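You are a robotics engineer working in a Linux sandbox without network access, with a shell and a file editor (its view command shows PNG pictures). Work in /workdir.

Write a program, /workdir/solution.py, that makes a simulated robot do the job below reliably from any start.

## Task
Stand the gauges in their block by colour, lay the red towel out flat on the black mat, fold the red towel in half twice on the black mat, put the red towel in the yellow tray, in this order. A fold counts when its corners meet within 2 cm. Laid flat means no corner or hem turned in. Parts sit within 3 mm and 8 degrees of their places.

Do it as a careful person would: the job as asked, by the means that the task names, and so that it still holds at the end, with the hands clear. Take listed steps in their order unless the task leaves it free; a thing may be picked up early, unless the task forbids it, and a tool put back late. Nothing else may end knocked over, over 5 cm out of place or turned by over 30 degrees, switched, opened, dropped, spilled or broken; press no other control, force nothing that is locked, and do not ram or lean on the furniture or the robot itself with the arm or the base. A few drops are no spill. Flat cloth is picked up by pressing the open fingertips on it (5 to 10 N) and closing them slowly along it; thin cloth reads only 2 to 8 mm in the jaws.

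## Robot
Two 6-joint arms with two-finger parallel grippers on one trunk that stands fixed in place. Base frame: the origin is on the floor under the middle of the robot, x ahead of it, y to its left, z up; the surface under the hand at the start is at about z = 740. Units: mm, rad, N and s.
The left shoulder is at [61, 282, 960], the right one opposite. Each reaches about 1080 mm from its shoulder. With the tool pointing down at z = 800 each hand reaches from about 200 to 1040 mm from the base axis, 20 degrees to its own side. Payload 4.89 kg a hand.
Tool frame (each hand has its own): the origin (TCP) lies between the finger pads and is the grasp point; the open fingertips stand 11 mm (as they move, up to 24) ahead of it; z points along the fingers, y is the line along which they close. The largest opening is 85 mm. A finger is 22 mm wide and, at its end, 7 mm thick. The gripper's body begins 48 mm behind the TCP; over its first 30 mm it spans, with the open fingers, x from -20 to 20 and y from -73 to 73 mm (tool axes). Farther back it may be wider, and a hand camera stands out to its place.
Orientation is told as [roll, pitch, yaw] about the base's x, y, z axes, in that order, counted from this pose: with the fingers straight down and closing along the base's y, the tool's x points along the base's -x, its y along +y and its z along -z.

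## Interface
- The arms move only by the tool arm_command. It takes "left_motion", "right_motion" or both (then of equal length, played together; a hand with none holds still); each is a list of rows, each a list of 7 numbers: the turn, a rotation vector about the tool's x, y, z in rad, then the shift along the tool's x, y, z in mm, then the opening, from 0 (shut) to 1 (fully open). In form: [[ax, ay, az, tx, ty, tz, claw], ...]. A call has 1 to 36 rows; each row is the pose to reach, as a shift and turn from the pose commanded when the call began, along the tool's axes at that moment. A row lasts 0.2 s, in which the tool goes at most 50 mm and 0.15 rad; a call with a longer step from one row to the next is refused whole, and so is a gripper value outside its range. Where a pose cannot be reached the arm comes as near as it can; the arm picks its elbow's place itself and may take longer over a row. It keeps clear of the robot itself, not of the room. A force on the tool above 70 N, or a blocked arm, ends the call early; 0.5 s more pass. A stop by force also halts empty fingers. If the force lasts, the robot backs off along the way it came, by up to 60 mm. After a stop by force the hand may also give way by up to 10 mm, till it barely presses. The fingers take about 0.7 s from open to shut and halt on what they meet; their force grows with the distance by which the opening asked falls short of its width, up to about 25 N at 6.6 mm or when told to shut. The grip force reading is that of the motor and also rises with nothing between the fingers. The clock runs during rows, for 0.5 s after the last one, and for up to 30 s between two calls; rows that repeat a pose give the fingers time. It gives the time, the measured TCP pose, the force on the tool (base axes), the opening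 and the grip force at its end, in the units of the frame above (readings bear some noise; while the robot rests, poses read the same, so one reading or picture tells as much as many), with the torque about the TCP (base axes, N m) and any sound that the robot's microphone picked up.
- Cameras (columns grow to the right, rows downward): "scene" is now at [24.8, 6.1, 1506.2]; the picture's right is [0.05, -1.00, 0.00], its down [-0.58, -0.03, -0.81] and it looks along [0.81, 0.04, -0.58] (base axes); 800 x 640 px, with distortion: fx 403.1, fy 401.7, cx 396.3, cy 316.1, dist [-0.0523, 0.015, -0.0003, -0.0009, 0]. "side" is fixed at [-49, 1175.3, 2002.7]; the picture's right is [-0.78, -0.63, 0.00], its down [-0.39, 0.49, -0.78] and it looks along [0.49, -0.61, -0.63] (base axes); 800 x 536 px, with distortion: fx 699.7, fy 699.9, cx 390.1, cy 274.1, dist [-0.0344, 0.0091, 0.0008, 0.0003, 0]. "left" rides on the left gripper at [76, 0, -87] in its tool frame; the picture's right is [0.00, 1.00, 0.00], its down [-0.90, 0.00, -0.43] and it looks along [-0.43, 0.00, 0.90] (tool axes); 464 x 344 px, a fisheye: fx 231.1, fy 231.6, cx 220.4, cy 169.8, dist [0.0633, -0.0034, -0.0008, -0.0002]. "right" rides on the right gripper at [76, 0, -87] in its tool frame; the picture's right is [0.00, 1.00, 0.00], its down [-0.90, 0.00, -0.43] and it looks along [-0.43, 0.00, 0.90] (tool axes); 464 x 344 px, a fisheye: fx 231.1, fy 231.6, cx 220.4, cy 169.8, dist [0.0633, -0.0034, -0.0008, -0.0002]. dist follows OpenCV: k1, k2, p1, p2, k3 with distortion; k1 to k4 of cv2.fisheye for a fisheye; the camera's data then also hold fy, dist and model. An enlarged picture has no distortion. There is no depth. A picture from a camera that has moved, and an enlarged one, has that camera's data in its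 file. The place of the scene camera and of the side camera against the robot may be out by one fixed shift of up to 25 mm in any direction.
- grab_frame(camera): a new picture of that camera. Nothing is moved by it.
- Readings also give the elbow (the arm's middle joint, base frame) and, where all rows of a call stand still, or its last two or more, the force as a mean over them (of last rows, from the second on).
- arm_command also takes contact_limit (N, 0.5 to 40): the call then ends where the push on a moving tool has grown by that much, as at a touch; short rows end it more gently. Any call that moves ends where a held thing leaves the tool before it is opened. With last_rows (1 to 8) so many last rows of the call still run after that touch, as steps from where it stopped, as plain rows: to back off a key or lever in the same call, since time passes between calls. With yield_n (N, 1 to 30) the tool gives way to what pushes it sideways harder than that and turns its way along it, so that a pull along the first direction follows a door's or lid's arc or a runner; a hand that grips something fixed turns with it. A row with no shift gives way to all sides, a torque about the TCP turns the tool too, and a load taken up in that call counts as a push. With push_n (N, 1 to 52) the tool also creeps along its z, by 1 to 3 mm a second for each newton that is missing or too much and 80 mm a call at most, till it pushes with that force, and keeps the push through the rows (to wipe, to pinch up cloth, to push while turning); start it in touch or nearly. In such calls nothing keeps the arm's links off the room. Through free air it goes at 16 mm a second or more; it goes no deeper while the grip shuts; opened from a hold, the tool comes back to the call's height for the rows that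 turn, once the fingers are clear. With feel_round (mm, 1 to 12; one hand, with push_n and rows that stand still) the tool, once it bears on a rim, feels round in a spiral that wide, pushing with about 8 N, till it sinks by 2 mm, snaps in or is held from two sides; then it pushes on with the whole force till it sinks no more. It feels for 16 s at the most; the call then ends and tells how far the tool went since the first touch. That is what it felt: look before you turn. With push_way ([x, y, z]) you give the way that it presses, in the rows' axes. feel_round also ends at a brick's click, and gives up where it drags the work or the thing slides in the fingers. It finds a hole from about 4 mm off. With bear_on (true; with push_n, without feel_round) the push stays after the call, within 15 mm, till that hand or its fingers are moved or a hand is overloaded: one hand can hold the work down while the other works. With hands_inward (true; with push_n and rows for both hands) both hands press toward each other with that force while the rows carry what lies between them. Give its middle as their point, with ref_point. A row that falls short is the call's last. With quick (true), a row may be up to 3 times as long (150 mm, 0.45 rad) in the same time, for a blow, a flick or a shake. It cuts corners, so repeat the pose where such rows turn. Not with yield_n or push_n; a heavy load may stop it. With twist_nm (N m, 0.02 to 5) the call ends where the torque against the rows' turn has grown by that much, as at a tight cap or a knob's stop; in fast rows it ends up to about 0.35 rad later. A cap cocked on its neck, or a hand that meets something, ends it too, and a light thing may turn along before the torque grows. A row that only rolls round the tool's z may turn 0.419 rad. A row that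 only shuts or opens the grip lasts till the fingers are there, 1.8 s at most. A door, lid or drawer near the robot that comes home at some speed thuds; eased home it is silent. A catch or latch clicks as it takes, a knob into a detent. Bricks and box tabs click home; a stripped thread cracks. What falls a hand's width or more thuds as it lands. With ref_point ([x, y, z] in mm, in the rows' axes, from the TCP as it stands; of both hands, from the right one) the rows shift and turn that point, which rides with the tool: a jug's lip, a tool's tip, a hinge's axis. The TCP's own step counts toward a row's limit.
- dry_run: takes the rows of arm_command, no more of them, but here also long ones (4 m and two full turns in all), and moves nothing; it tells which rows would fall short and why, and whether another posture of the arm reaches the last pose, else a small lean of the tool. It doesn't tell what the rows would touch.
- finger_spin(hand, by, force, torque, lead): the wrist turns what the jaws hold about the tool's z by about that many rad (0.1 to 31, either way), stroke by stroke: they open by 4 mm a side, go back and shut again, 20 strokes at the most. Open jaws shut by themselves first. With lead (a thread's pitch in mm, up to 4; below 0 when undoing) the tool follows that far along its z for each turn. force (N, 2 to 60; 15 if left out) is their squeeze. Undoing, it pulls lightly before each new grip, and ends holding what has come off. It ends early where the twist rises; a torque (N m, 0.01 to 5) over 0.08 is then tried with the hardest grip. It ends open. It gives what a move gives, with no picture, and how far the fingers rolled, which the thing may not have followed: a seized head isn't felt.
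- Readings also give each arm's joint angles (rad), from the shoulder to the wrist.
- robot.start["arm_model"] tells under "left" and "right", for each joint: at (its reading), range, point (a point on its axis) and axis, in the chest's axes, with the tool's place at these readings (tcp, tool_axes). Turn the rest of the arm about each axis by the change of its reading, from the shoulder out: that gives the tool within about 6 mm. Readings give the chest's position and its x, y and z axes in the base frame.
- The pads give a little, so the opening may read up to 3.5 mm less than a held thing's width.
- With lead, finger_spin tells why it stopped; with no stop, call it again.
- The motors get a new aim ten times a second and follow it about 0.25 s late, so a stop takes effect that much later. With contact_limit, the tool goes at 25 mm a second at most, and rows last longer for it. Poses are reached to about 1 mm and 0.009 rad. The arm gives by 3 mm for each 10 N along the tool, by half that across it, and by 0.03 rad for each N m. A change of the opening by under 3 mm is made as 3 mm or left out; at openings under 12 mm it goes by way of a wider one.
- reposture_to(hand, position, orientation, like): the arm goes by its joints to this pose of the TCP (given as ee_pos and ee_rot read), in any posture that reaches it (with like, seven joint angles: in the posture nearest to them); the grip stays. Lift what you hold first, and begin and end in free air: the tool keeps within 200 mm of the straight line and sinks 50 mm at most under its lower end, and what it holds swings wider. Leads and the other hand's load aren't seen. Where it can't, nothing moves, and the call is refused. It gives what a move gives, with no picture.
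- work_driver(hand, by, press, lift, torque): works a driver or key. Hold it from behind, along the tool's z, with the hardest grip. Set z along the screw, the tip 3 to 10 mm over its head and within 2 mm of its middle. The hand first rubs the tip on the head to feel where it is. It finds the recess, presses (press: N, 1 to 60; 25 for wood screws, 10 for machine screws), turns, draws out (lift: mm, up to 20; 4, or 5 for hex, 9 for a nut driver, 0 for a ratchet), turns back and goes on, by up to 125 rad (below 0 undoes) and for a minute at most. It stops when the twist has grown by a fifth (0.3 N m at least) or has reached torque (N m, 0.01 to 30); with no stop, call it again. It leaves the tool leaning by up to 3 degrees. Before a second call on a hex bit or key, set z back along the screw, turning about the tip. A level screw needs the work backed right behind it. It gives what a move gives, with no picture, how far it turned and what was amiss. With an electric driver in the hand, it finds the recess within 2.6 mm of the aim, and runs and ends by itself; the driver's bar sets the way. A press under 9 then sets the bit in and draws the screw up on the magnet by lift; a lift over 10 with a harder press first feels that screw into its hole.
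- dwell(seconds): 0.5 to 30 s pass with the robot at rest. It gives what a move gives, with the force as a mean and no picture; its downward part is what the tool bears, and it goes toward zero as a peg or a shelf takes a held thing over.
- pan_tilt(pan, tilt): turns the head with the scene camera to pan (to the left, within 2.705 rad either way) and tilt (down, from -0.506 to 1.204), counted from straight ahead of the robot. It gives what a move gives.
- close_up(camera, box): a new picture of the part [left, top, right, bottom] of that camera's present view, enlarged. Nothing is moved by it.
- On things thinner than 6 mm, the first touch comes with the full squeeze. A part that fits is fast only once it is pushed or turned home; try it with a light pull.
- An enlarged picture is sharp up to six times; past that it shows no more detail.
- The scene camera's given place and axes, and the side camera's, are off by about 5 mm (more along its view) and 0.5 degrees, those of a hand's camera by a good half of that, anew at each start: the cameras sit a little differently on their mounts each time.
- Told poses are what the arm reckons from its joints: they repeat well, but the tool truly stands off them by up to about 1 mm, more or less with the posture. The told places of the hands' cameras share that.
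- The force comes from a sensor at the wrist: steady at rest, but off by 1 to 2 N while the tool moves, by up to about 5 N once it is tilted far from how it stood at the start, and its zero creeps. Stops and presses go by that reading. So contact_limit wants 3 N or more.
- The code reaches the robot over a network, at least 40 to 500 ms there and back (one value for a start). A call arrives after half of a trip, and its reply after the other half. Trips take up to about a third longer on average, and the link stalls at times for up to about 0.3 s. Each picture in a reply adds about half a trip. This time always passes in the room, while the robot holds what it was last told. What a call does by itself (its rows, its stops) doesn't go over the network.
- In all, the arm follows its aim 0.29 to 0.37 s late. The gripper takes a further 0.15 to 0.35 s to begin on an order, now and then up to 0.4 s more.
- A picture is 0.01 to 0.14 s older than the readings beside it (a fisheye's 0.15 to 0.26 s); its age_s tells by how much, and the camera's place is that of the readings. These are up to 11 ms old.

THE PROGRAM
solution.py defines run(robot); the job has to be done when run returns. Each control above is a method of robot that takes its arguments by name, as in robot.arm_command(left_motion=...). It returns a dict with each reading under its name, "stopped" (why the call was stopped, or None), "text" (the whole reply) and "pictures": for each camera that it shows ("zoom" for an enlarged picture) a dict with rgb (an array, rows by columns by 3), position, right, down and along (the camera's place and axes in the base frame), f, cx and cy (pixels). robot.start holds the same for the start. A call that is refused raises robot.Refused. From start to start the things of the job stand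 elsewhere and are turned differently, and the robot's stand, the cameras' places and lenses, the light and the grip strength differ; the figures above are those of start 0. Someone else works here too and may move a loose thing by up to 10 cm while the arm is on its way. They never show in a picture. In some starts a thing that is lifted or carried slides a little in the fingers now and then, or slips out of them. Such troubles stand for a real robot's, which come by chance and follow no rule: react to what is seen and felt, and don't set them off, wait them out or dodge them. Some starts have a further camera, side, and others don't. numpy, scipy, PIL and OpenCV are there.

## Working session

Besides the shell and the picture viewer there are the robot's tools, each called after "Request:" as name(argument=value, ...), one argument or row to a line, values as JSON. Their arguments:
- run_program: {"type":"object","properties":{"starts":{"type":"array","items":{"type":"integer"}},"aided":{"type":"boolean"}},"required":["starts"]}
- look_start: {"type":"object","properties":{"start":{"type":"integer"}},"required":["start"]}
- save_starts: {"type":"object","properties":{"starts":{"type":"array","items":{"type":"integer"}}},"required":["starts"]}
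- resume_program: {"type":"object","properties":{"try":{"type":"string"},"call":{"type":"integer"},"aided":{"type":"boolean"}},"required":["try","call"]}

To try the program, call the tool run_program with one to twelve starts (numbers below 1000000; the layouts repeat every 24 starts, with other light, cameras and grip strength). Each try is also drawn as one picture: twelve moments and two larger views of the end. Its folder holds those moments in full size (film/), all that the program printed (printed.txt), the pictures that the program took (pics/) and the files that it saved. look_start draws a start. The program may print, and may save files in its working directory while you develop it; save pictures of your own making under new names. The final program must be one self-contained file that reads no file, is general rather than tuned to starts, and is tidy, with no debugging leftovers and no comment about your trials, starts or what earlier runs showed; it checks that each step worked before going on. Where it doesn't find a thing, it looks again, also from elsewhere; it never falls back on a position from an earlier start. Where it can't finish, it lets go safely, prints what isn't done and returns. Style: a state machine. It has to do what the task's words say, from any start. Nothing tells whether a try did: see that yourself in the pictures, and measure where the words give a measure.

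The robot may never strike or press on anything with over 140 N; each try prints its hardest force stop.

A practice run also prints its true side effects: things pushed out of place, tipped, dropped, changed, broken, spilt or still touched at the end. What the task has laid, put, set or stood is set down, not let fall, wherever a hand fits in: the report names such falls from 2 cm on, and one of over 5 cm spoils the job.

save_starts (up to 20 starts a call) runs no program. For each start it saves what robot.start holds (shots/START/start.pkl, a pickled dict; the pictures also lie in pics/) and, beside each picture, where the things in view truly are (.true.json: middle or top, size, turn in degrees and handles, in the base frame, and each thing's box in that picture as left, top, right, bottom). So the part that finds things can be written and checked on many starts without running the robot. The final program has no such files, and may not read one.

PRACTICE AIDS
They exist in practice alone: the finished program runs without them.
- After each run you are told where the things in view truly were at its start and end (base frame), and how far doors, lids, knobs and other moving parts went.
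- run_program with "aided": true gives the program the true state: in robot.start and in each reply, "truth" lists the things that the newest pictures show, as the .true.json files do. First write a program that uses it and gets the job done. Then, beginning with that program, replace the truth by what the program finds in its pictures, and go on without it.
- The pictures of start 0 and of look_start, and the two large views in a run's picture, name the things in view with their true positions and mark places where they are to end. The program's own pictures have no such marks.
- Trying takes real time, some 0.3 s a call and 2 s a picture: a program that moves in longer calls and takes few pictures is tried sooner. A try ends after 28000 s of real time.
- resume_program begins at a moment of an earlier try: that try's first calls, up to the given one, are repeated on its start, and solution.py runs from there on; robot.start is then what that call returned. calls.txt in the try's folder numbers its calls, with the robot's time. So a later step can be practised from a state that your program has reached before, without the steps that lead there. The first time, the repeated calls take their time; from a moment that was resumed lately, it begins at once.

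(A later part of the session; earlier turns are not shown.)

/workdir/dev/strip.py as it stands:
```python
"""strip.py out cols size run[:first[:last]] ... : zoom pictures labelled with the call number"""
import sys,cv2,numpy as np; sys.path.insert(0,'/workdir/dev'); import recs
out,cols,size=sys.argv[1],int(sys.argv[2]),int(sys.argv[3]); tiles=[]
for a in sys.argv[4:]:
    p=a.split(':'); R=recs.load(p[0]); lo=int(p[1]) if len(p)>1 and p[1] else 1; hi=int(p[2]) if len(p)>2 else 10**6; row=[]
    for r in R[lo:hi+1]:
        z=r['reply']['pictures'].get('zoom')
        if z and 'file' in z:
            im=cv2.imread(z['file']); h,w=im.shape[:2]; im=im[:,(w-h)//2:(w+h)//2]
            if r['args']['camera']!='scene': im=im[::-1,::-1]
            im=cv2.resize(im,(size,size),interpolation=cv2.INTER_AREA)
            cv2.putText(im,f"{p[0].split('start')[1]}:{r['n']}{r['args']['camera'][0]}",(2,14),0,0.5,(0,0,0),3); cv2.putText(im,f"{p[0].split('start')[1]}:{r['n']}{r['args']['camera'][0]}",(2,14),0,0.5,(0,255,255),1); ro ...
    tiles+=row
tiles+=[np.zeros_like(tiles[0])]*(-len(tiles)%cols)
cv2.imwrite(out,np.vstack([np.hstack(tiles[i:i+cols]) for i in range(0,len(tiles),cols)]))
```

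```bash
cd /workdir && cat src/50_towel_work.py
```

```text
# ---------------------------------------------------------------- handling cloth

CORNER_GRIPS = ((30, 48.0), (36, 58.0), (26, 42.0))
CORNER_ASIDE = [16.0]
PRESS = 7.0
RUB_OPENING = 14.0


def bearing_of(hand, spot):
    return heading(spot[:2] - (60, 420 * SIDE[hand]))


def fingertips_at(hand, spot, yaw, opening=0.0, level=False):
    """The most upright pose that reaches a spot with the fingertips; level keeps both tips equally high."""
    outwards = way(bearing_of(hand, spot))
    towards = way(yaw) * np.sign(way(yaw) @ outwards) if level else outwards
    for lean in np.arange(0, 0.85 if level else 1.3, 0.04):
        axes = turn(np.cross(towards, UP), lean) @ tool(yaw)
        place = spot - axes[:, 2] * tip_ahead(opening) + UP * 11 * abs(axes[2, 0])
        if spare_reach(hand, place, axes) > 10:
            return place, axes
    raise Retry("a part of the towel is out of reach")


def level_tool(roll):
    """Tool axes with the fingers pointing ahead; at no roll they close from above and below."""
    return turn(AHEAD, roll) @ np.array([LEFT, UP, AHEAD]).T


class ClothHands:
    """Both hands as tools for cloth: they look, pinch, carry, rub and let go."""

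    def __init__(self, rig):
        self.rig = rig
        self.yaw = dict.fromkeys(HANDS, 0.0)
        self.twist = dict.fromkeys(HANDS, 0.0)
        self.obstacles = {}
        self.edge = None

    def has_room(self, place, axes, opening):
        points = hand_points(opening) @ axes.T + place
        on_table = points[points[:, 2] < points[:, 2].min() + 3, 0].min() > self.edge - 4
        return on_table and all(thing.distance(points).min() > 4 for thing in self.obstacles.values())

    def park(self, *hands):
        paths = {}
        for hand in hands:
            here, place = self.rig.aim[hand][0], vec(490, SIDE[hand] * 590, 1020)
            if norm(here - place) > 10:
                paths[hand] = [(vec(here[:2], max(here[2], 900)), None, None), (place, tool(), None)]
        if paths:
            self.rig.move(paths)

    def overhead(self, hand, centre, half):
        """A picture of a patch of the table, from as straight above as the hand's reach allows."""
        for slant, aside in ((s, a) for s in np.arange(0.25, 1.0, 0.1) for a in (0, 50, 100, 150)):
            place, axes = viewpoint(centre + LEFT * SIDE[hand] * aside, 2.05 * half, 0.0, slant)
            if spare_reach(hand, place, axes) > 8:
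                break
        self.rig.travel(hand, place, axes, FULL_OPEN, settle=2)
        return self.rig.zoom(hand, box_around(centre, vec(half, half + 20, 0)))

    def watch(self, hand, centre, half):
        """The towel's outline; if the picture cuts it off, another is taken from farther away."""
        for half in (half, half + 50):
            centre = vec(centre[:2], MAT_TOP)
            view = self.overhead(hand, centre, half)
            outline = Outline(view, "towel", centre[:2] - half - 50, centre[:2] + half + 50)
            log('outline', hand, round(outline.area / TOWEL_SIDE ** 2, 3), outline.whole, tnote())
            if outline.whole or any(self.holds(other) for other in HANDS):
                break
            centre = (outline.points.min(0) + outline.points.max(0)) / 2
        return outline

    def holds(self, hand):
        return self.rig.opening[hand] == 0 and self.rig.width(hand) > 0.5

    def tips(self, hand):
        place, axes = self.rig.measured(hand)
        return place + axes[:, 2] * tip_ahead(0) - UP * 11 * abs(axes[2, 0])

    def hover(self, poses, height=5.0):
        """Bring each hand from above to just over its (place, axes, opening)."""
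        if not all(self.has_room(*pose) for pose in poses.values()):
            raise Retry("there is no room for a hand at the towel")
        aim = self.rig.aim
        self.rig.move({hand: [(vec(aim[hand][0][:2], max(aim[hand][0][2], 870)), None, None),
                              (vec(place[:2], 870), axes, opening), HOLD, (place + UP * height, axes, None)]
                       for hand, (place, axes, opening) in poses.items()}, settle=2)
        for hand, (place, _, _) in poses.items():
            if norm((self.rig.measured(hand)[0] - place)[:2]) > 6:
                raise Retry("a hand did not get to the towel")

    def press(self, paths, force=PRESS, step=4.0, stay=False):
        """Follow paths while bearing on the cloth; with stay the push lasts after the move."""
        rig = self.rig
        poses = rig.rows(paths, step)
        reply = rig.play(poses, push_n=force, bear_on=stay)
        for hand, track in poses.items():
            rig.aim[hand] = (rig.measured(hand)[0], track[-1][1])
        return reply

    def gather(self, hands):
        """Press the open fingertips on the cloth, close them and lift a little; tells whether all hold."""
        rig = self.rig
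        shares = vec(np.ones(7), np.linspace(1, 0, 9)[1:], np.zeros(3))
        openings = {hand: rig.opening[hand] for hand in hands}
        for _ in range(3):
            reply = self.press({hand: [(None, None, opening * share) for share in shares]
                                for hand, opening in openings.items()})
            if not reply["stopped"]:
                break
            openings = {hand: rig.width(hand) for hand in hands}
            rig.opening.update(openings)
        rig.move({hand: [(rig.aim[hand][0] + UP * 15, None, 0.0)] for hand in hands}, step=10, settle=1)
        log('pinched', [(h, self.tips(h).round(), rig.width(h)) for h in hands], tnote())
        return all(self.holds(hand) for hand in hands)

    def pinch(self, grips, height=5.0):
        """Pinch with each hand at its (spot, yaw, opening)."""
        self.hover({hand: (*fingertips_at(hand, spot, yaw, opening, True), opening)
                    for hand, (spot, yaw, opening) in grips.items()}, height)
        self.yaw.update({hand: yaw for hand, (_, yaw, _) in grips.items()})
        return self.gather(list(grips))

    def corner_grip(self, hand, corner, size, body=1):
        """A grip that closes along one hem of a corner; body is +1 if the towel is to lie beyond the hands."""
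        inset, opening = CORNER_GRIPS[size % len(CORNER_GRIPS)]
        for twist in np.array([-1, 1, 3]) * SIDE[hand] * body * np.pi / 4:
            yaw, bend = heading(corner.inward) + twist, wrap(twist, np.pi)
            spot = (corner.place + way(heading(corner.inward) - bend) * inset
                    + way(heading(corner.inward) + bend) * CORNER_ASIDE[0])
            try:
                place, axes = fingertips_at(hand, spot, yaw, opening, True)
            except Retry:
                continue
            if norm(split(axes)[1]) < 0.6 and self.has_room(place, axes, opening):
                self.twist[hand] = twist
                return spot, yaw, opening
        return None

    def carry(self, poses):
        """Play rows with cloth in the fingers, and go on after a stop that left the grip as it was."""
        rig = self.rig
        for _ in range(4):
            stopped = rig.play(poses)["stopped"]
            if not all(self.holds(hand) for hand in poses):
                raise Retry("the towel has slipped from the fingers")
            if not stopped:
                return
            log('carry stopped', stopped)
            if max(norm(rig.force(hand)) for hand in poses) > 20:
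                break
            done = np.argmin(sum(norm(np.array([pose[0] for pose in track]) - rig.aim[hand][0])
                                 for hand, track in poses.items()))
            poses = rig.rows({hand: track[done:] for hand, track in poses.items()}, 48.0)
        raise Retry("something is in the way of the hands")

    def move_tips(self, routes, step=30.0, settle=0):
        """Carry the cloth through spots, each hand at the yaw that is set for it."""
        self.carry(self.rig.rows({hand: [(*fingertips_at(hand, spot, self.yaw[hand]), None) for spot in spots]
                                  for hand, spots in routes.items()}, step, settle))

    def release(self, *hands, opening=FULL_OPEN):
        """Open the fingers, give the cloth time to settle, and lift the hands straight up."""
        rig = self.rig
        rig.move({hand: [(None, None, opening)] for hand in hands}, settle=6)
        rig.move({hand: [(rig.aim[hand][0] + UP * up, None, None) for up in (10, 20, 30, 70)] for hand in hands},
                 step=20)

    def rub(self, strokes, brush=False):
        """Draw the fingertips, a little apart, from one spot to another, bearing on the cloth.

        With brush they pass just over the cloth instead, one behind the other, and press on it only at the end.
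        """
        rig, poses = self.rig, {}
        for hand, (start, end) in strokes.items():
            far = max((start, end), key=lambda spot: norm(spot[:2] - (60, 420 * SIDE[hand])))
            yaw = wrap(heading(end - start) + np.pi / 2, np.pi) if brush else bearing_of(hand, far)
            place, axes = fingertips_at(hand, far, yaw, RUB_OPENING, True)
            poses[hand] = (place + start - far, axes, RUB_OPENING)
        self.hover(poses, 3.5)
        ends = {hand: [(rig.aim[hand][0] + end - start, None, None)] for hand, (start, end) in strokes.items()}
        if brush:
            rig.move(ends, step=6, settle=1)
        self.press({hand: [HOLD] * 6 + ends[hand] * (not brush) + [HOLD] * 2 for hand in strokes}, 5.0, 6.0)
        rig.move({hand: [(rig.aim[hand][0] + UP * up, None, None) for up in (15, 80)] for hand in strokes}, step=30)
```

```bash
cd /workdir && cat src/60_job.py src/y1.py src/zlib.py src/z4.py src/dev_hook.py dev/build.sh
```

```text
# ---------------------------------------------------------------- the job

class Job:
    """A state machine: each state is a method that does one step, checks it and returns the next state."""

    STEPS = ("the gauges are not all standing in their block", "the towel has not been laid out flat",
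             "the towel is not folded twice", "the towel is not in the tray")

    def __init__(self, robot):
        self.rig = Rig(robot)
        self.gauges, self.towel = GaugeWork(self.rig), TowelWork(self.rig)
        self.outline, self.done, self.body, self.hem_tries = None, 0, 1, 0
        # For each state: how often it may be entered, and where to go on if it meets something unexpected.
        self.states = {
            self.find_places: (3, self.find_places),
            self.survey_gauges: (25, self.survey_gauges),
            self.move_gauge: (50, self.survey_gauges),
            self.check_gauges: (5, self.survey_gauges),
            self.find_towel: (25, self.find_towel),
            self.judge_towel: (80, self.find_towel),
            self.open_towel: (9, self.find_towel),
            self.lay_towel: (12, self.find_towel),
            self.smooth_towel: (45, self.find_towel),
            self.turn_out_corners: (40, self.find_towel),
            self.fold_once: (7, self.find_towel),
            self.bring_to_edge: (7, self.find_towel),
            self.fold_again: (6, self.find_towel),
            self.judge_packet: (12, self.find_towel),
            self.find_packet: (8, self.find_packet),
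            self.stow_towel: (8, self.find_packet),
            self.check_tray: (6, self.find_packet)}

    def run(self, state=None):
        state, visits = state or self.find_places, dict.fromkeys(self.states, 0)
        while state is not None:
            limit, fallback = self.states[state]
            visits[state] += 1
            if visits[state] > limit:
                raise Failed(f"the step {state.__name__} keeps going wrong")
            log('STATE', state.__name__)
            try:
                state = state()
            except (Retry, self.rig.robot.Refused) as trouble:
                log('RETRY', trouble)
                self.let_go()
                state = fallback

    def let_go(self):
        """Lower whatever the hands may hold until it rests, open them and lift them clear."""
        rig = self.rig
        rig.aim = {hand: rig.measured(hand) for hand in HANDS}
        shut = [hand for hand in HANDS if rig.opening[hand] == 0]
        high = [hand for hand in shut if rig.aim[hand][0][2] > 820]
        if high:
            shift = AHEAD * max(0.0, 730 - min(rig.aim[hand][0][0] for hand in high))
            rig.move({hand: [(rig.aim[hand][0] + shift, None, None),
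                             (vec((rig.aim[hand][0] + shift)[:2], min(rig.aim[hand][0][2], 880)), None, None)]
                      for hand in high}, step=30)
        if shut:
            rig.move({hand: [(vec(rig.aim[hand][0][:2], TABLE + 42 - 30 * (rig.width(hand) > 13)), None, None)]
                      for hand in shut}, step=5, contact_limit=4)
            rig.move({hand: [(None, None, min(FULL_OPEN, rig.width(hand) + 36))] for hand in shut}, settle=6)
        low = [hand for hand in HANDS if rig.aim[hand][0][2] < 850]
        if low:
            backs = {hand: rig.aim[hand][0] - rig.aim[hand][1][:, 2] * 45 for hand in low}
            rig.move({hand: [(back, None, None), (vec(back[:2], 890), None, None)] for hand, back in backs.items()},
                     step=20)

    # -- the gauges

    def find_places(self):
        rig, towel = self.rig, self.towel
        towel.park(*HANDS)
        rig.call("pan_tilt", pan=0.0, tilt=0.72)
        scene = rig.look("scene")
        rig.balance("scene", scene, (620, -500), (1050, 550))
        rig.balance("right", rig.views["right"], (600, -700), (1050, 700))
        self.gauges.find_block(scene)
        towel.find_mat()
        towel.park(*HANDS)
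        towel.find_tray()
        towel.obstacles["block"] = self.gauges.block
        return self.survey_gauges

    def survey_gauges(self):
        self.gauges.survey()
        return self.move_gauge

    def move_gauge(self):
        gauge = self.gauges.choose()
        if gauge is None:
            return self.check_gauges
        self.gauges.handle(gauge)
        return self.move_gauge

    def check_gauges(self):
        if not self.gauges.check_block():
            return self.survey_gauges
        self.towel.obstacles.update(self.gauges.gauges)
        if self.gauges.stand:
            self.towel.obstacles["stand"] = self.gauges.stand
        self.done = 1
        return self.find_towel

    # -- the towel

    def find_towel(self):
        self.done = 1
        self.outline = self.towel.find_towel()
        return self.judge_towel

    def judge_towel(self):
        quad = Quad(self.outline)
        flat = self.towel.is_flat(quad)
        if self.towel.blunt_corners(quad):
            return self.turn_out_corners
        if flat and self.towel.is_placed(quad):
            self.done, self.hem_tries = 2, 0
            return self.fold_once
        return self.smooth_towel if self.towel.can_smooth(quad) else self.open_towel

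    def open_towel(self):
        dog_eared = self.towel.touched.max() > 1
        hem = self.hem_tries < 3 and not dog_eared and self.towel.best_hem(self.outline)
        if hem:
            self.towel.take_hem(*hem)
        else:
            self.towel.open_up(self.outline)
        self.body, self.hem_tries = (hem[1], self.hem_tries + 1) if hem else (1, 0)
        return self.lay_towel

    def lay_towel(self):
        self.outline = self.towel.lay_out(self.body)
        return self.judge_towel

    def smooth_towel(self):
        self.outline = self.towel.smooth(Quad(self.outline))
        return self.judge_towel

    def turn_out_corners(self):
        self.outline = self.towel.turn_out(Quad(self.outline))
        return self.judge_towel

    def fold_once(self):
        if self.towel.fold_once(Quad(self.outline)):
            return self.bring_to_edge
        self.towel.release(*HANDS)
        return self.find_towel

    def bring_to_edge(self):
        self.outline = self.towel.bring_to_edge()
        return self.fold_again if self.towel.is_at_edge(Quad(self.outline)) else self.judge_towel

    def fold_again(self):
        self.outline = self.towel.fold_again(Quad(self.outline))
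        return self.judge_packet

    def judge_packet(self):
        if not self.towel.is_folded_twice(Quad(self.outline)):
            return self.judge_towel
        self.done = 3
        return self.stow_towel

    def find_packet(self):
        self.towel.park(*HANDS)
        self.towel.find_tray()
        self.outline = self.towel.find_towel()
        return self.check_tray if self.towel.tray.spread(self.outline.middle) < TRAY_HALF else self.judge_packet

    def stow_towel(self):
        self.outline = self.towel.stow(Quad(self.outline))
        return self.check_tray

    def check_tray(self):
        if not self.towel.is_stowed(self.outline):
            return self.find_towel
        self.towel.park(*HANDS)
        self.done = 4
        return None
class _Late(Exception): pass
def run(robot):
    CORNER_ASIDE[0]=16. if int(_os.getcwd().rstrip('/').split('start')[-1] if 'start' in _os.getcwd() else robot.start['pictures']['scene']['rgb'].sum())%2 else 32.
    job=Job(robot); log('ASIDE',CORNER_ASIDE[0],_os.getcwd()); job.find_places()
    for s in job.states: job.states[s]=(99,job.states[s][1])
    job.towel.obstacles['gauges']=g=Plate('g',(42,65),70,[0]); g.top[:2]=job.gauges.block.top[:2]; g.yaw=job.gauges.block.yaw
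    op=job.open_towel
    def open_towel():
        if _time.time()-_T0>LIMIT: raise _Late()
        return op()
    job.open_towel=open_towel; job.states[open_towel]=job.states[op]
    try:
        while True: job.run(job.find_towel); log('CYCLE DONE')
    except Failed as e: log('FAILED',e); print(e)
    except _Late: pass
LIMIT=1700

# ---- experiments by resume
def begin(robot,seat=None):
    st=dict(robot.start); st['pictures']={c:robot.grab_frame(camera=c)['pictures'][c] for c in ('left','right','scene')}
    st.update({k:v for k,v in robot.dwell(seconds=0.5).items() if k!='pictures'})
    robot.start=st; rig=Rig(robot); w=TowelWork(rig); w.mat=np.array(truth(rig,'black mat')['top'],float); w.edge=600.
    rig.opening={h:0.0 if rig.width(h)<12 else min(85,rig.width(h)) for h in HANDS}
    rig.balance('scene',rig.views['scene'],(620,-500),(1050,550))
    for h in HANDS: rig.balance(h,rig.views[h],(600,-700),(1050,700))
    if seat is not None: rig.seat['left']=np.array(seat)/[1,1,1,57,57,57]
    return rig,w
def own(): return np.array(truth(None,'red towel')['own_corners'],float)
def tipshot(rig,h,half=34):
    p,a=rig.measured(h); return rig.zoom(h,box_around(p+a[:,2]*22,np.array([half,half,20])))
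def snap(w,centre,half=(130,180,60)): w.rig.zoom('scene',box_around(centre,np.array(half)))
def true_tray(w,c,deg):
    t=Tray.__new__(Tray); t.centre=vec(c,MAT_TOP); t.inward=way(np.radians(deg+90)); w.tray=t; return t
def diag_stow(w,shots=True):
    rig=w.rig; tray,u=w.tray.centre,w.tray.inward; v=np.cross(UP,u); df=unit(u-v); trail=105.
    d0=way(w.yaw['right']-np.pi/4)
    def draw(course,step):
        w.carry(rig.rows({'right':[(*fingertips_at('right',s,heading(a)+np.pi/4),None) for s,a in course]},step,2))
        log('drawn',course[-1][0],terr(2),norm(split(rig.measured('right')[1])[1]),rig.width('right'),tnote())
        if shots: snap(w,course[-1][0]-course[-1][1]*100,(130,130,30))
    goal=tray-u*18+df*trail
    first=w.tips('right')-d0*trail; last=goal-df*(trail+290)
    bow,t=norm((last-first)[:2])*0.35,np.linspace(0,1,121)[:,None]
    curve=((1-t)**3*first+3*(1-t)**2*t*(first+d0*bow)+3*(1-t)*t**2*(last-df*bow)+t**3*last)*[1,1,0]
    aheads=unit(np.gradient(curve,axis=0))[10::10]; spots=curve[10::10]+aheads*trail
    spots[:,2]=MAT_TOP+20+34*ramp(norm(spots-spots[-1]),70,0)
    draw(list(zip(spots,aheads)),15)
    draw([(goal-df*b+UP*up,df) for b,up in ((220,56),(140,44))],15)
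    draw([(goal-df*b+UP*up,df) for b,up in ((50,28),(0,20))],15)
    w.release('right',opening=30.); log('released',terr(2),tnote())
    w.watch('right',tray,165)
OLD=((0, 175), (0, 175), (0, 151), (60, 132), (150, 112), (200, 92), (250, 60), (290, 30), (330, 18))
def grip2(w,quad,aside=6.):
    hem, crease = quad.corners[[1, 2]].mean(0), quad.corners[[0, 3]].mean(0); crease[0] = quad.side(0)[0][0]
    w.caught(w.clamp_hems(hem[1] - aside)); w.caught(w.pinch({"right": (crease - AHEAD * CREASE_INSET, 0.0, 52.0)}, 5.0))
    near, far = (place * [1, 1, 0] + UP * MAT_TOP for place in (w.rig.aim["left"][0], w.tips("right")))
    c=own(); left=np.argsort(-c[:,1]); w.ids=list(left)
    return near,far
def show(w,name):
    c=own()[w.ids]; log(name,terr(2),(c-vec(w.rig.measured('left')[0][:2],742)).round().astype(int).tolist(),w.rig.width('left'),w.rig.width('right'),w.rig.force('left').round(1))
NEW=((0,205),(0,205),(0,190),(50,172),(110,148),(180,118),(235,92),(282,60),(322,30),(360,18))
def lay2(w,near,far,name,course=OLD,roll=1.42,pitch=0.25,lag=0.,farup=0.,dx=80,late=False,taut=0.,nearup=4,shots=(),first_time=False):
    rig=w.rig; first=min(w.mat[1]+200,265.)-(360-course[-1][0])/3; L,R=[],[]
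    pts=[(dx,first-near[1]-a,u) for a,u in course]
    if first_time: pts=[(0,0,60),(40,0,180),(40,0,180)]+pts
    else:
        y=rig.aim['left'][0][1]-near[1]; pts=[(dx,y+25,100),(dx,y+75,180),(dx,y+75,180)]+pts
    for i,s in enumerate(pts):
        k=0 if i<3 else np.interp(s[2],(18,30,60),(1,.6,0)) if late else np.interp(s[2],(26,50,119,151),(1,.8,.2,0))
        axes=turn(LEFT,pitch*(0 if i<3 else np.interp(s[2],(30,120),(1,0))))@level_tool(roll*k)
        p=near+s+UP*nearup+LEFT*lag*(i>2)+AHEAD*24-axes[:,2]*24
        q=hand_points(16.)@axes.T+p; q=q[q[:,0]>596]; up=max(0,745-q[:,2].min()) if i>0 or not first_time else 0
        L.append((p+UP*up,axes,None)); R.append((*fingertips_at('right',far+s+UP*(up+farup*(i==len(pts)-1))+AHEAD*taut*(i>0),0.),None))
    a=0
    for b in list(shots)+[len(pts)]:
        w.carry(rig.rows({'left':L[a:b],'right':R[a:b]},25,2)); a=b; show(w,f'{name}@{pts[b-1][2]}+{up:.0f}')
        if shots or 1: rig.zoom('scene',box_around(vec(730,rig.aim['left'][0][1]+60,742+pts[b-1][2]/2),vec(100,130,70)))
def run(robot):
    rig,w=begin(robot,SEAT); quad=Quad(w.watch_mat(vec(670,30),160)); w.is_at_edge(quad)
    near,far=grip2(w,quad,6.)
    lay2(w,near,far,'pitch',first_time=True)
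    w.crest = vec(w.tips("right")[:2], MAT_TOP + 9)
    rig.go("right", *fingertips_at("right", w.crest, 0.0), step=4, settle=2)
    w.release("right", opening=16.0); show(w,'released')
    c=rig.aim['left'][0]; mid=vec(730,c[1]+60,760); snap(w,mid,(100,130,40))
    start=vec(c[0]+18,c[1]+58,MAT_TOP)
    w.hover({'right':(*fingertips_at('right',start,0.,14.,True),14.)},8.); show(w,'hover')
    w.press({'right':[HOLD]*5},4.,stay=True); show(w,'pressed'); snap(w,mid,(100,130,40))
    for k in range(2):
        w.press({'right':[(rig.aim['right'][0]+LEFT*28,None,None),HOLD]},4.,6.,stay=True); show(w,'stroke'); log(w.tips('right'),rig.force('right'))
    snap(w,mid,(100,130,40))
    rig.go('right',rig.aim['right'][0]+UP*90,step=15,settle=1); show(w,'lifted'); snap(w,mid,(100,130,40))
    rig.squeeze('left',16.); show(w,'opened')
    rig.go('left',rig.aim['left'][0]-AHEAD*50+UP*8,step=8,settle=1); show(w,'withdrawn'); w.park("left")
    q=Quad(w.watch("right", w.crest + (-70, 75, 0), 130)); w.is_folded_twice(q)
    true_tray(w,(1048,-356),-69); w.is_stowed(w.stow(q))
SEAT=[ 1.08,-0.3 , 1.52, 0.22, 0.01,-0.07]


# ---- development only
import time as _time, pickle as _pickle, traceback as _tb, os as _os
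_REC = []
_T0 = _time.time()
def log(*a):
    with open('log.txt', 'a') as f:
        f.write(f"[{_REC[-1]['n'] if _REC else 0} t={_REC[-1]['reply'].get('clock') if _REC else 0} w={_time.time()-_T0:.0f}] " + ' '.join(np.array2string(x, precision=2, suppress_small=True, separator=',').replace('\n', '') if isinstance(x, np.ndarray) else (f'{x:.2f}' if isinstance(x, float) else str(x)) for x in a) + '\n')
def truth(rig, name=None):
    for r in reversed(_REC):
        t = r['reply'].get('truth') or []
        t = t.get('things', []) if isinstance(t, dict) else t
        for x in t:
            if x['name'] == name: return x
class _Spy:
    def __init__(s, robot):
        s._r = robot; s.start = robot.start; s.Refused = robot.Refused; s._keep('start', {}, robot.start)
    def _keep(s, name, args, reply):
        r = {k: v for k, v in reply.items() if k != 'pictures'}
        r['pictures'] = {c: {k: (cv2.imencode('.png', v)[1] if k == 'rgb' and _KEEP else None if k == 'rgb' else v) for k, v in p.items()} for c, p in reply.get('pictures', {}).items()}
        _REC.append(dict(n=len(_REC), name=name, args=args, reply=r, wall=_time.time() - _T0))
    def __getattr__(s, name):
        def f(**a):
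            r = getattr(s._r, name)(**a); s._keep(name, a, r); return r
        return f
_KEEP = False
_run = run
def run(robot):
    try:
        _run(_Spy(robot))
    except Exception:
        log(_tb.format_exc()); print(_tb.format_exc()[-600:])
    finally:
        _pickle.dump(_REC, open('rec.pkl', 'wb'))
def describe(rig, g, colour=None):
    t = truth(rig, (colour or (g.colour if g else '')) + ' pin gauge')
    out = [] if g is None else [g.centre, 'tilt', float(np.degrees(g.tilt)), 'head', float(np.degrees(heading(g.axis))), 'score', float(g.score)]
    if t: out += ['| true', (g.centre - g.axis * 10 - t['centre']) if g else np.array(t['centre']), t['tilt']]
    return out or [None]
def tnote():
    t = truth(None, 'red towel')
    return f"| {np.array(t['own_corners']).astype(int).tolist()} {t['lies_open']}".replace(', ', ',') if t else ''
def terr(n):
    t = truth(None, 'red towel')
    if not t: return ''
    c = np.array(t['own_corners'], float); d = norm(c[:, None] - c[None])
    return f"ERR{n}={d.max() if n == 2 else min(max(d[0,1],d[2,3]),max(d[0,3],d[1,2])):.0f}"
#!/bin/bash
# usage: build.sh main-file(s)
cd /workdir; cat src/[1-6]*.py "$@" src/dev_hook.py > solution.py; python3 -m py_compile solution.py && echo built
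```

```bash
cd /workdir && cat src/40_towel_vision.py; cat dev/z.sh; ls -d tries/* 2>/dev/null | tail -5; ls
```

```text
# ---------------------------------------------------------------- seeing the towel, the mat and the tray

MAT_TOP = TABLE + 2.0
MAT_HALF = 220.0
TRAY_HALF = 120.0
TRAY_RIM = TABLE + 30.0
TOWEL_SIDE = 328.0
AHEAD = way(0.0)
LEFT = way(np.pi / 2)


class Outline:
    """The largest patch of a colour on a level: a closed line of points 1 mm apart, anticlockwise."""

    def __init__(self, view, colour, low, high, z=MAT_TOP + 1):
        self.grid = level_grid(low, high, 1.0, z)
        patch = (view.read(view.likeness(colour), self.grid) > 0.5).astype(np.uint8)
        patch = cv2.morphologyEx(patch, cv2.MORPH_CLOSE, np.ones((3, 3), np.uint8))
        patch = cv2.morphologyEx(patch, cv2.MORPH_OPEN, np.ones((3, 3), np.uint8))
        lines = cv2.findContours(patch, cv2.RETR_EXTERNAL, cv2.CHAIN_APPROX_NONE)[0]
        line = max(lines, key=cv2.contourArea, default=None)
        if line is None or cv2.contourArea(line) < 3000:
            raise Retry(f"no {colour} patch is in sight")
        self.mask = cv2.drawContours(np.zeros_like(patch), [line], -1, 1, -1)
        self.area = float(self.mask.sum())
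        self.middle = self.grid[self.mask > 0].mean(0)
        self.shade = view.read(np.log(view.rgb.sum(2) + 20.0).astype(np.float32), self.grid)
        points = ndimage.gaussian_filter1d(line[:, 0, ::-1] + np.array(low, float), 1.0, axis=0, mode="wrap")
        if cv2.contourArea(points.astype(np.float32), True) < 0:
            points = points[::-1]
        run = vec(0, np.cumsum(norm(np.diff(points, axis=0))))
        marks = np.arange(0, run[-1], 1.0)
        self.points = np.c_[np.interp(marks, run, points[:, 0]), np.interp(marks, run, points[:, 1]),
                            np.full(len(marks), z)]
        index = np.arange(len(marks))
        self.normals = unit(np.cross(self.at(index + 7) - self.at(index - 7), UP))
        beyond = self.points + self.normals * 3
        hidden = (view.read(view.fingers, beyond, 1.0) > 0.5) | np.any(
            (beyond[:, :2] < low) | (beyond[:, :2] > high), axis=1)
        self.whole = hidden.sum() < 5

    def at(self, index):
        return self.points[np.asarray(index, int) % len(self.points)]

    def nearest(self, point):
        return self.points[norm(self.points - point).argmin()]

    def line(self, first, last):
        """A straight line through a stretch: a point, its direction from first to last, and the worst miss."""
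        points = self.at(np.linspace(first, last, 24))
        centre = points.mean(0)
        along = np.linalg.svd(points - centre)[2][0]
        along = along * np.sign(along @ (points[-1] - points[0]))
        return centre, along, norm(np.cross(points - centre, along)).max()

    def corners(self):
        """The places where the line turns outwards."""
        index = np.arange(len(self.points))
        before, after = self.points - self.at(index - 22), self.at(index + 22) - self.points
        bend = np.arctan2(np.cross(before, after)[:, 2], np.sum(before * after, 1))
        peaks = (bend > min(0.6, 0.9 * bend.max())) & (bend == ndimage.maximum_filter1d(bend, 31, mode="wrap"))
        return [Corner(self, i) for i in index[peaks]]

    def roughness(self, point, radius=75.0):
        """How much folds and ridges mottle the cloth round a point."""
        slope = ndimage.gaussian_gradient_magnitude(self.shade, 1.0)
        inner = (cv2.erode(self.mask, np.ones((9, 9), np.uint8)) > 0) & (norm(self.grid - point) < radius)
        return float(np.sqrt(np.mean(slope[inner] ** 2))) if inner.any() else 1.0


class Corner:
    """A corner of an outline; its flaw tells how far it is from a clean, square one."""

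    def __init__(self, outline, index):
        fits = [outline.line(index + sense * 7, index + sense * 42) for sense in (1, -1)]
        (p, a, _), (q, b, _) = fits
        self.index, self.sides = index, np.array([a, b])
        self.inward = unit(a + b)
        meet = p + a * np.cross(q - p, b)[2] / max(np.cross(a, b)[2], 0.2)
        blunt = norm(meet - outline.at(index))
        self.place = meet if blunt < 6 else outline.at(index)
        self.flaw = abs(np.arcsin(np.clip(a @ b, -1, 1))) / 0.25 + max(f[2] for f in fits) / 3 + blunt / 7


class Quad:
    """Straight lines through the far, left, near and right side of an outline.

    Corner k is where side k meets the next one.
    """

    def __init__(self, outline):
        self.outline = outline
        self.yaw = np.angle(np.sum((outline.normals[:, 0] + 1j * outline.normals[:, 1]) ** 4)) / 4
        offsets = outline.points - outline.middle
        lines = []
        for k in range(4):
            out, along = way(self.yaw + k * np.pi / 2), way(self.yaw + (k + 1) * np.pi / 2)
            depth = offsets @ out
            on = (outline.normals @ out > 0.9) & (depth > depth.max() - 35)
            slopes, fit = np.c_[np.ones(on.sum()), offsets[on] @ along], np.zeros(2)
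            weights = np.ones(on.sum())
            for _ in range(6):
                fit = solve_robustly(slopes, depth[on] - depth.max(), weights, 50.0, [0.1, 3e3])[0]
                weights = 0.02 + ramp(depth[on] - depth.max() - slopes @ fit, -4, -1)
            lines.append(vec((out - along * fit[1])[:2], depth.max() + fit[0]))
        pairs = [np.array([lines[k], lines[(k + 1) % 4]]) for k in range(4)]
        self.corners = np.array([outline.middle + vec(np.linalg.solve(p[:, :2], p[:, 2]), 0) for p in pairs])
        self.centre = self.corners.mean(0)
        self.lengths = norm(self.corners - np.roll(self.corners, 1, axis=0))
        self.gaps = self.corners - [outline.nearest(corner) for corner in self.corners]
        polygon = self.corners[:, :2].astype(np.float32)
        self.bulge = max(abs(cv2.pointPolygonTest(polygon, tuple(p[:2]), True)) for p in outline.points[::4])

    def side(self, k):
        """The middle of a side, on the outline itself, and the side's outward direction."""
        first, last = self.corners[k - 1], self.corners[k]
        along, middle = unit(last - first), (first + last) / 2
        out = np.cross(along, UP)
        offsets = self.outline.points - middle
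        near = (abs(offsets @ along) < 30) & (abs(offsets @ out) < 40)
        return middle + out * (np.median(offsets[near] @ out) if near.any() else 0.0), out

    def missing(self):
        """For each corner, the way from the cloth to where that corner of the open towel belongs."""
        ways = self.gaps.copy()
        rough = [self.outline.roughness(corner) for corner in self.corners]
        for k in range(4):
            end, other = (k, k - 1) if rough[k] > rough[k - 1] else (k - 1, k)
            ways[end] += unit(self.corners[end] - self.corners[other]) * max(0.0, TOWEL_SIDE - self.lengths[k])
        return ways


def find_mat(view, low, high):
    """The middle of the black mat, or None."""
    step = 4.0
    span = int(MAT_HALF / step) + 6
    grid = level_grid(np.array(low) - span * step, np.array(high) + span * step, step, MAT_TOP)
    dark = (view.read(view.likeness("mat"), grid, 0.5) - 0.5).astype(np.float32)
    edge = abs(level_grid([-span * step] * 2, [(span + 0.5) * step] * 2, step, 0)).max(-1) - MAT_HALF
    shape = np.where(edge > 0, -1.0, np.where(edge > -24, 1.0, 0.1)).astype(np.float32)
    scores = cv2.matchTemplate(dark, shape, cv2.TM_CCORR) / (0.5 * abs(shape).sum())
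    i, j = np.unravel_index(scores.argmax(), scores.shape)
    return grid[i + span, j + span] if scores[i, j] > 0.3 else None


def find_table_edge(view, mat):
    """The x of the table's front edge: the sharpest change of brightness in front of the mat."""
    front = mat[0] - MAT_HALF
    grid = level_grid((front - 80, mat[1] - 100), (front - 9, mat[1] + 100), 0.5, TABLE)
    profile = np.median(view.read(view.rgb.astype(np.float32), grid, np.nan), axis=1)
    change = np.nan_to_num(norm(ndimage.gaussian_filter1d(profile, 1.5, axis=0, order=1, mode="nearest")))
    if change.max() < 1.0:
        raise Retry("the table's edge is not in clear view")
    return grid[change.argmax(), 0, 0]


def hanging_area(view, top):
    """The share of the towel that shows when it hangs across the view from about this point."""
    grid = level_grid((-350, -210), (30, 210), 2.0, 0.0)[..., ::-1] + top
    return (view.read(view.likeness("towel"), grid) > 0.5).sum() * 4 / TOWEL_SIDE ** 2


class Tray:
    """The yellow tray: its middle, and the direction into it over the rim that faces the robot."""

    def __init__(self, view, low, high):
        outline = Outline(view, "yellow", low, high, (TABLE + TRAY_RIM) / 2)
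        centre, size, angle = cv2.minAreaRect(outline.points[:, :2].astype(np.float32))
        log('tray', np.array(centre), np.array(size), float(np.degrees(wrap(np.radians(angle), np.pi / 2))), outline.whole, (truth(None, 'towel tray') or {}).get('top'))
        if not 2 * TRAY_HALF - 25 < min(size) <= max(size) < 2 * TRAY_HALF + 85:
            raise Retry("the tray is not in clear view")
        self.centre, self.inward = vec(centre, MAT_TOP), way(wrap(np.radians(angle), np.pi / 2))

    def spread(self, points):
        """How far points lie from the middle, counted towards the nearest rim."""
        return abs((points - self.centre) @ turn(UP, heading(self.inward)))[..., :2].max(-1)

    def distance(self, points):
        """Distance of points from the rim."""
        return np.hypot(np.maximum(abs(self.spread(points) - TRAY_HALF) - 4, 0),
                        np.maximum(points[..., 2] - TRAY_RIM, 0))
#!/bin/bash
cd /workdir; sed -e 's/array//g' -e 's/np.float64(\([-0-9]*\)[.0-9]*)/\1/g' -e 's/  */ /g' -e 's/ t=[0-9.None]* w=[0-9]*//' runs/$1/log.txt | grep -v outline | cut -c1-200 | tail -n +${2:-1}; python3 dev/strip.py dev/v.png ${3:-4} ${4:-340} $1; date
__pycache__
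dev
pics
runs
shots
solution.py
src
src_bak_2045
src_bak_2200
start0
```

```bash
cd /workdir && dev/z.sh 041_start46 2 5 330 | cut -c1-260
```

```text
[9] clamped [572.4, 24.5,742.3] 2.90 [ 3.9,-1.7, 1.8] | [[581,192,738],[582,-132,732],[587,-133,729],[587,194,731]] 0.5
[12] pinched [('right', ([730., 30., 756.]), 2.0)] | [[592,189,747],[595,-130,741],[590,-132,738],[591,194,739]] 0.47
[14] pitch@18+0 ERR2=29 [[-12, 134, 5], [-21, 108, 13], [-10, 128, 1], [-10, 130, 3]] 2.90 2.00 [4.7,1.6,5.5]
[18] released ERR2=30 [[-8, 134, 4], [-18, 107, 12], [-10, 128, 2], [-10, 130, 3]] 2.90 16.40 [4.1,1.3,5.4]
[20] hover ERR2=31 [[-10, 129, 6], [-20, 101, 11], [-10, 128, 2], [-10, 130, 4]] 2.90 13.10 [3.3,0.8,5.7]
[21] pressed ERR2=31 [[-10, 129, 6], [-20, 101, 11], [-9, 128, 2], [-9, 129, 4]] 2.90 13.10 [3.3,1.1,5.3]
[23] stroke ERR2=16 [[-10, 131, 6], [-10, 130, 18], [-9, 128, 2], [-9, 130, 4]] 2.90 13.70 [3.2,1.1,5.3]
[23] [670.88,-24.75,748.24] [ 0.1,-3.1, 3.9]
[24] stroke ERR2=14 [[-10, 131, 4], [-13, 134, 13], [-9, 128, 1], [-9, 130, 2]] 2.90 13.10 [3.2,1.9,5.5]
[24] [671.18, 3.35,748.24] [-0.2,-3.6, 4.3]
[26] lifted ERR2=13 [[-12, 131, 5], [-14, 120, 12], [-10, 128, 2], [-10, 130, 4]] 2.90 13.10 [3.5,0.7,5.4]
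[28] opened ERR2=11 [[-12, 130, 6], [-14, 120, 10], [-10, 126, 2], [-10, 128, 4]] 15.70 13.10 [ 3.4,-1.7, 1.6]
[29] withdrawn ERR2=11 [[37, 131, 6], [35, 122, 11], [39, 127, 2], [39, 129, 4]] 15.70 13.10 [ 4.1,-1.9, 1.9]
[32] twice ERR2=11 [[802.0, 44.0], [631.0, 20.0], [650.0, -148.0], [823.0, -133.0]] len [179.,173.,169.,174.] gap [2.,4.,1.,3.] bulge 2.76 0.28 | [[638,12,753],[642,17,744],[642,19,746],[640,21,748]] 
[34] tray [1051.32,-364.92] [251.27,292.78] 21.01 True [1048.0, -356.0, 744.0]
[34] crest [-9.5 ,30.73, 8. ] 0.12
[37] regrip 0.00 ERR2=11 | [[642,11,752],[642,17,744],[642,19,746],[643,21,747]] 0.26
[37] Traceback (most recent call last):
 File "solution.py", line 2199, in run
 _run(_Spy(robot))
 ~~~~^^^^^^^^^^^^^
 File "solution.py", line 2167, in run
 true_tray(w,(1048,-356),-69); w.is_stowed(w.stow(q))
 ~~~~~~^^^
 File "solution.py", line 1891, in stow
 self.caught(self.take_crest(quad))
 ~~~~~~~~~~~^^^^^^^^^^^^^^^^^^^^^^^
 File "solution.py", line 1547, in caught
 raise Retry("the fingers did not catch the towel")
<run_path>.Retry: the fingers did not catch the towel

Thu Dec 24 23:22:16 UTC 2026
```

View /workdir/dev/v.png

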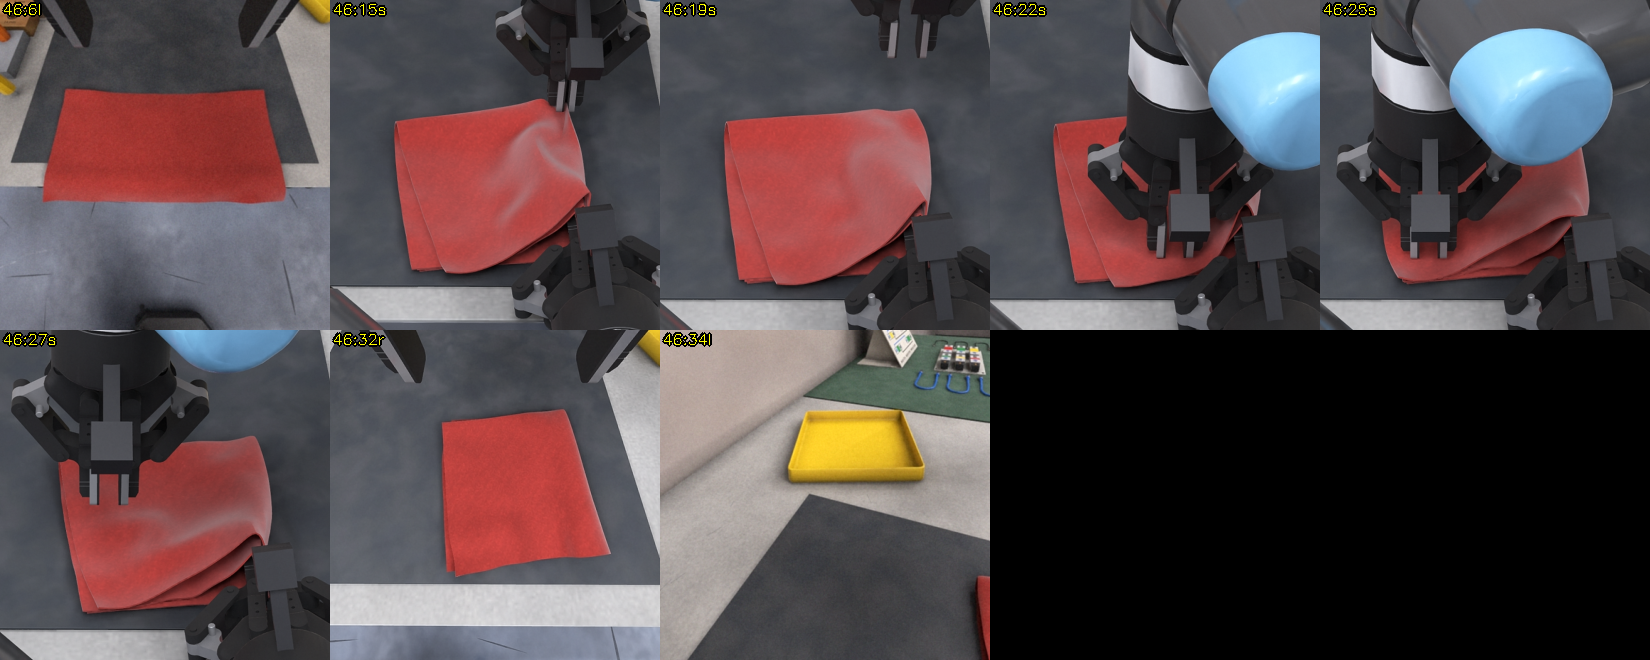

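```bash
cd /workdir; grep -n -A22 "def scoop" src_bak_2200/*.py src_bak_2045/*.py | head -70; tail -12 runs/041_start46/calls.txt | cut -c1-150; wc -l runs/041_start46/calls.txt
```

```text
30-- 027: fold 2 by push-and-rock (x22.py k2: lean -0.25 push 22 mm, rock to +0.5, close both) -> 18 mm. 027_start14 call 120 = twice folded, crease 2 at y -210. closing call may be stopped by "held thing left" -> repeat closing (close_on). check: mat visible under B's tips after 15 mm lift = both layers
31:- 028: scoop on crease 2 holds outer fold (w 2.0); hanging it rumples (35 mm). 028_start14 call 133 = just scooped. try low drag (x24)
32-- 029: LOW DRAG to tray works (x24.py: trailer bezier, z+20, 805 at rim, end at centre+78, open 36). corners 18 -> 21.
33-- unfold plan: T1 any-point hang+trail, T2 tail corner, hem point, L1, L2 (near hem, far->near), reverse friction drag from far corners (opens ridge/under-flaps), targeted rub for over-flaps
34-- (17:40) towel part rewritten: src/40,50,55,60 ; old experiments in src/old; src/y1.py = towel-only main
--
src_bak_2200/50_towel_work.py:188:    def scoop(self, hand, edge, out):
src_bak_2200/50_towel_work.py-189-        """Pinch a folded edge: one fingertip stays on the cloth while the other shoves the edge towards it."""
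src_bak_2200/50_towel_work.py-190-        rig, opening = self.rig, 46.0
src_bak_2200/50_towel_work.py-191-        self.yaw[hand] = heading(out) + np.pi / 2
src_bak_2200/50_towel_work.py-192-        axes = turn(np.cross(UP, out), 0.13) @ tool(self.yaw[hand])
src_bak_2200/50_towel_work.py-193-        outer = axes[:, 1] * np.sign(axes[:, 1] @ out) * opening / 2
src_bak_2200/50_towel_work.py-194-        place = vec((edge + out * 5)[:2], MAT_TOP) - axes[:, 2] * tip_ahead(opening) - outer
src_bak_2200/50_towel_work.py-195-        if spare_reach(hand, place, axes) < 8:
src_bak_2200/50_towel_work.py-196-            return self.pinch({hand: (edge - out * 14, heading(out), 56.0)})
src_bak_2200/50_towel_work.py-197-        self.hover({hand: (place, axes, opening)}, 3.0)
src_bak_2200/50_towel_work.py-198-        self.press({hand: [HOLD] * 8}, stay=True)
src_bak_2200/50_towel_work.py-199-        start = rig.aim[hand][0]
src_bak_2200/50_towel_work.py-200-        self.press({hand: [(start - out * opening / 2 * (1 - share), None, opening * share)
src_bak_2200/50_towel_work.py-201-                           for share in vec(np.linspace(1, 0, 15)[1:], 0, 0, 0)]})
src_bak_2200/50_towel_work.py-202-        rig.go(hand, rig.aim[hand][0] + UP * 12, opening=0.0, step=10, settle=2)
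src_bak_2200/50_towel_work.py-203-        log('scooped', rig.width(hand), tnote())
src_bak_2200/50_towel_work.py-204-        return self.holds(hand)
--
src_bak_2045/50_towel_work.py:183:    def scoop(self, hand, edge, out):
src_bak_2045/50_towel_work.py-184-        """Pinch a folded edge: one fingertip stays on the cloth while the other shoves the edge towards it."""
src_bak_2045/50_towel_work.py-185-        rig, opening = self.rig, 46.0
src_bak_2045/50_towel_work.py-186-        self.yaw[hand] = heading(out) + np.pi / 2
src_bak_2045/50_towel_work.py-187-        axes = turn(np.cross(UP, out), 0.13) @ tool(self.yaw[hand])
src_bak_2045/50_towel_work.py-188-        outer = axes[:, 1] * np.sign(axes[:, 1] @ out) * opening / 2
src_bak_2045/50_towel_work.py-189-        place = vec((edge + out * 5)[:2], MAT_TOP) - axes[:, 2] * tip_ahead(opening) - outer
src_bak_2045/50_towel_work.py-190-        if spare_reach(hand, place, axes) < 8:
src_bak_2045/50_towel_work.py-191-            return self.pinch({hand: (edge - out * 14, heading(out), 56.0)})
src_bak_2045/50_towel_work.py-192-        self.hover({hand: (place, axes, opening)}, 3.0)
src_bak_2045/50_towel_work.py-193-        self.press({hand: [HOLD] * 8}, stay=True)
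src_bak_2045/50_towel_work.py-194-        start = rig.aim[hand][0]
src_bak_2045/50_towel_work.py-195-        self.press({hand: [(start - out * opening / 2 * (1 - share), None, opening * share)
src_bak_2045/50_towel_work.py-196-                           for share in vec(np.linspace(1, 0, 15)[1:], 0, 0, 0)]})
src_bak_2045/50_towel_work.py-197-        rig.go(hand, rig.aim[hand][0] + UP * 12, opening=0.0, step=10, settle=2)
src_bak_2045/50_towel_work.py-198-        log('scooped', rig.width(hand), tnote())
src_bak_2045/50_towel_work.py-199-        return self.holds(hand)
112 319.5 s arm_command
113 319.6 s close_up
114 322.8 s arm_command
115 325.1 s arm_command
116 332.6 s arm_command
117 334.6 s arm_command
118 334.7 s close_up
119 339.2 s arm_command
120 339.4 s close_up
121 342.2 s arm_command
122 346.2 s arm_command
123 348.0 s arm_command
123 runs/041_start46/calls.txt
```

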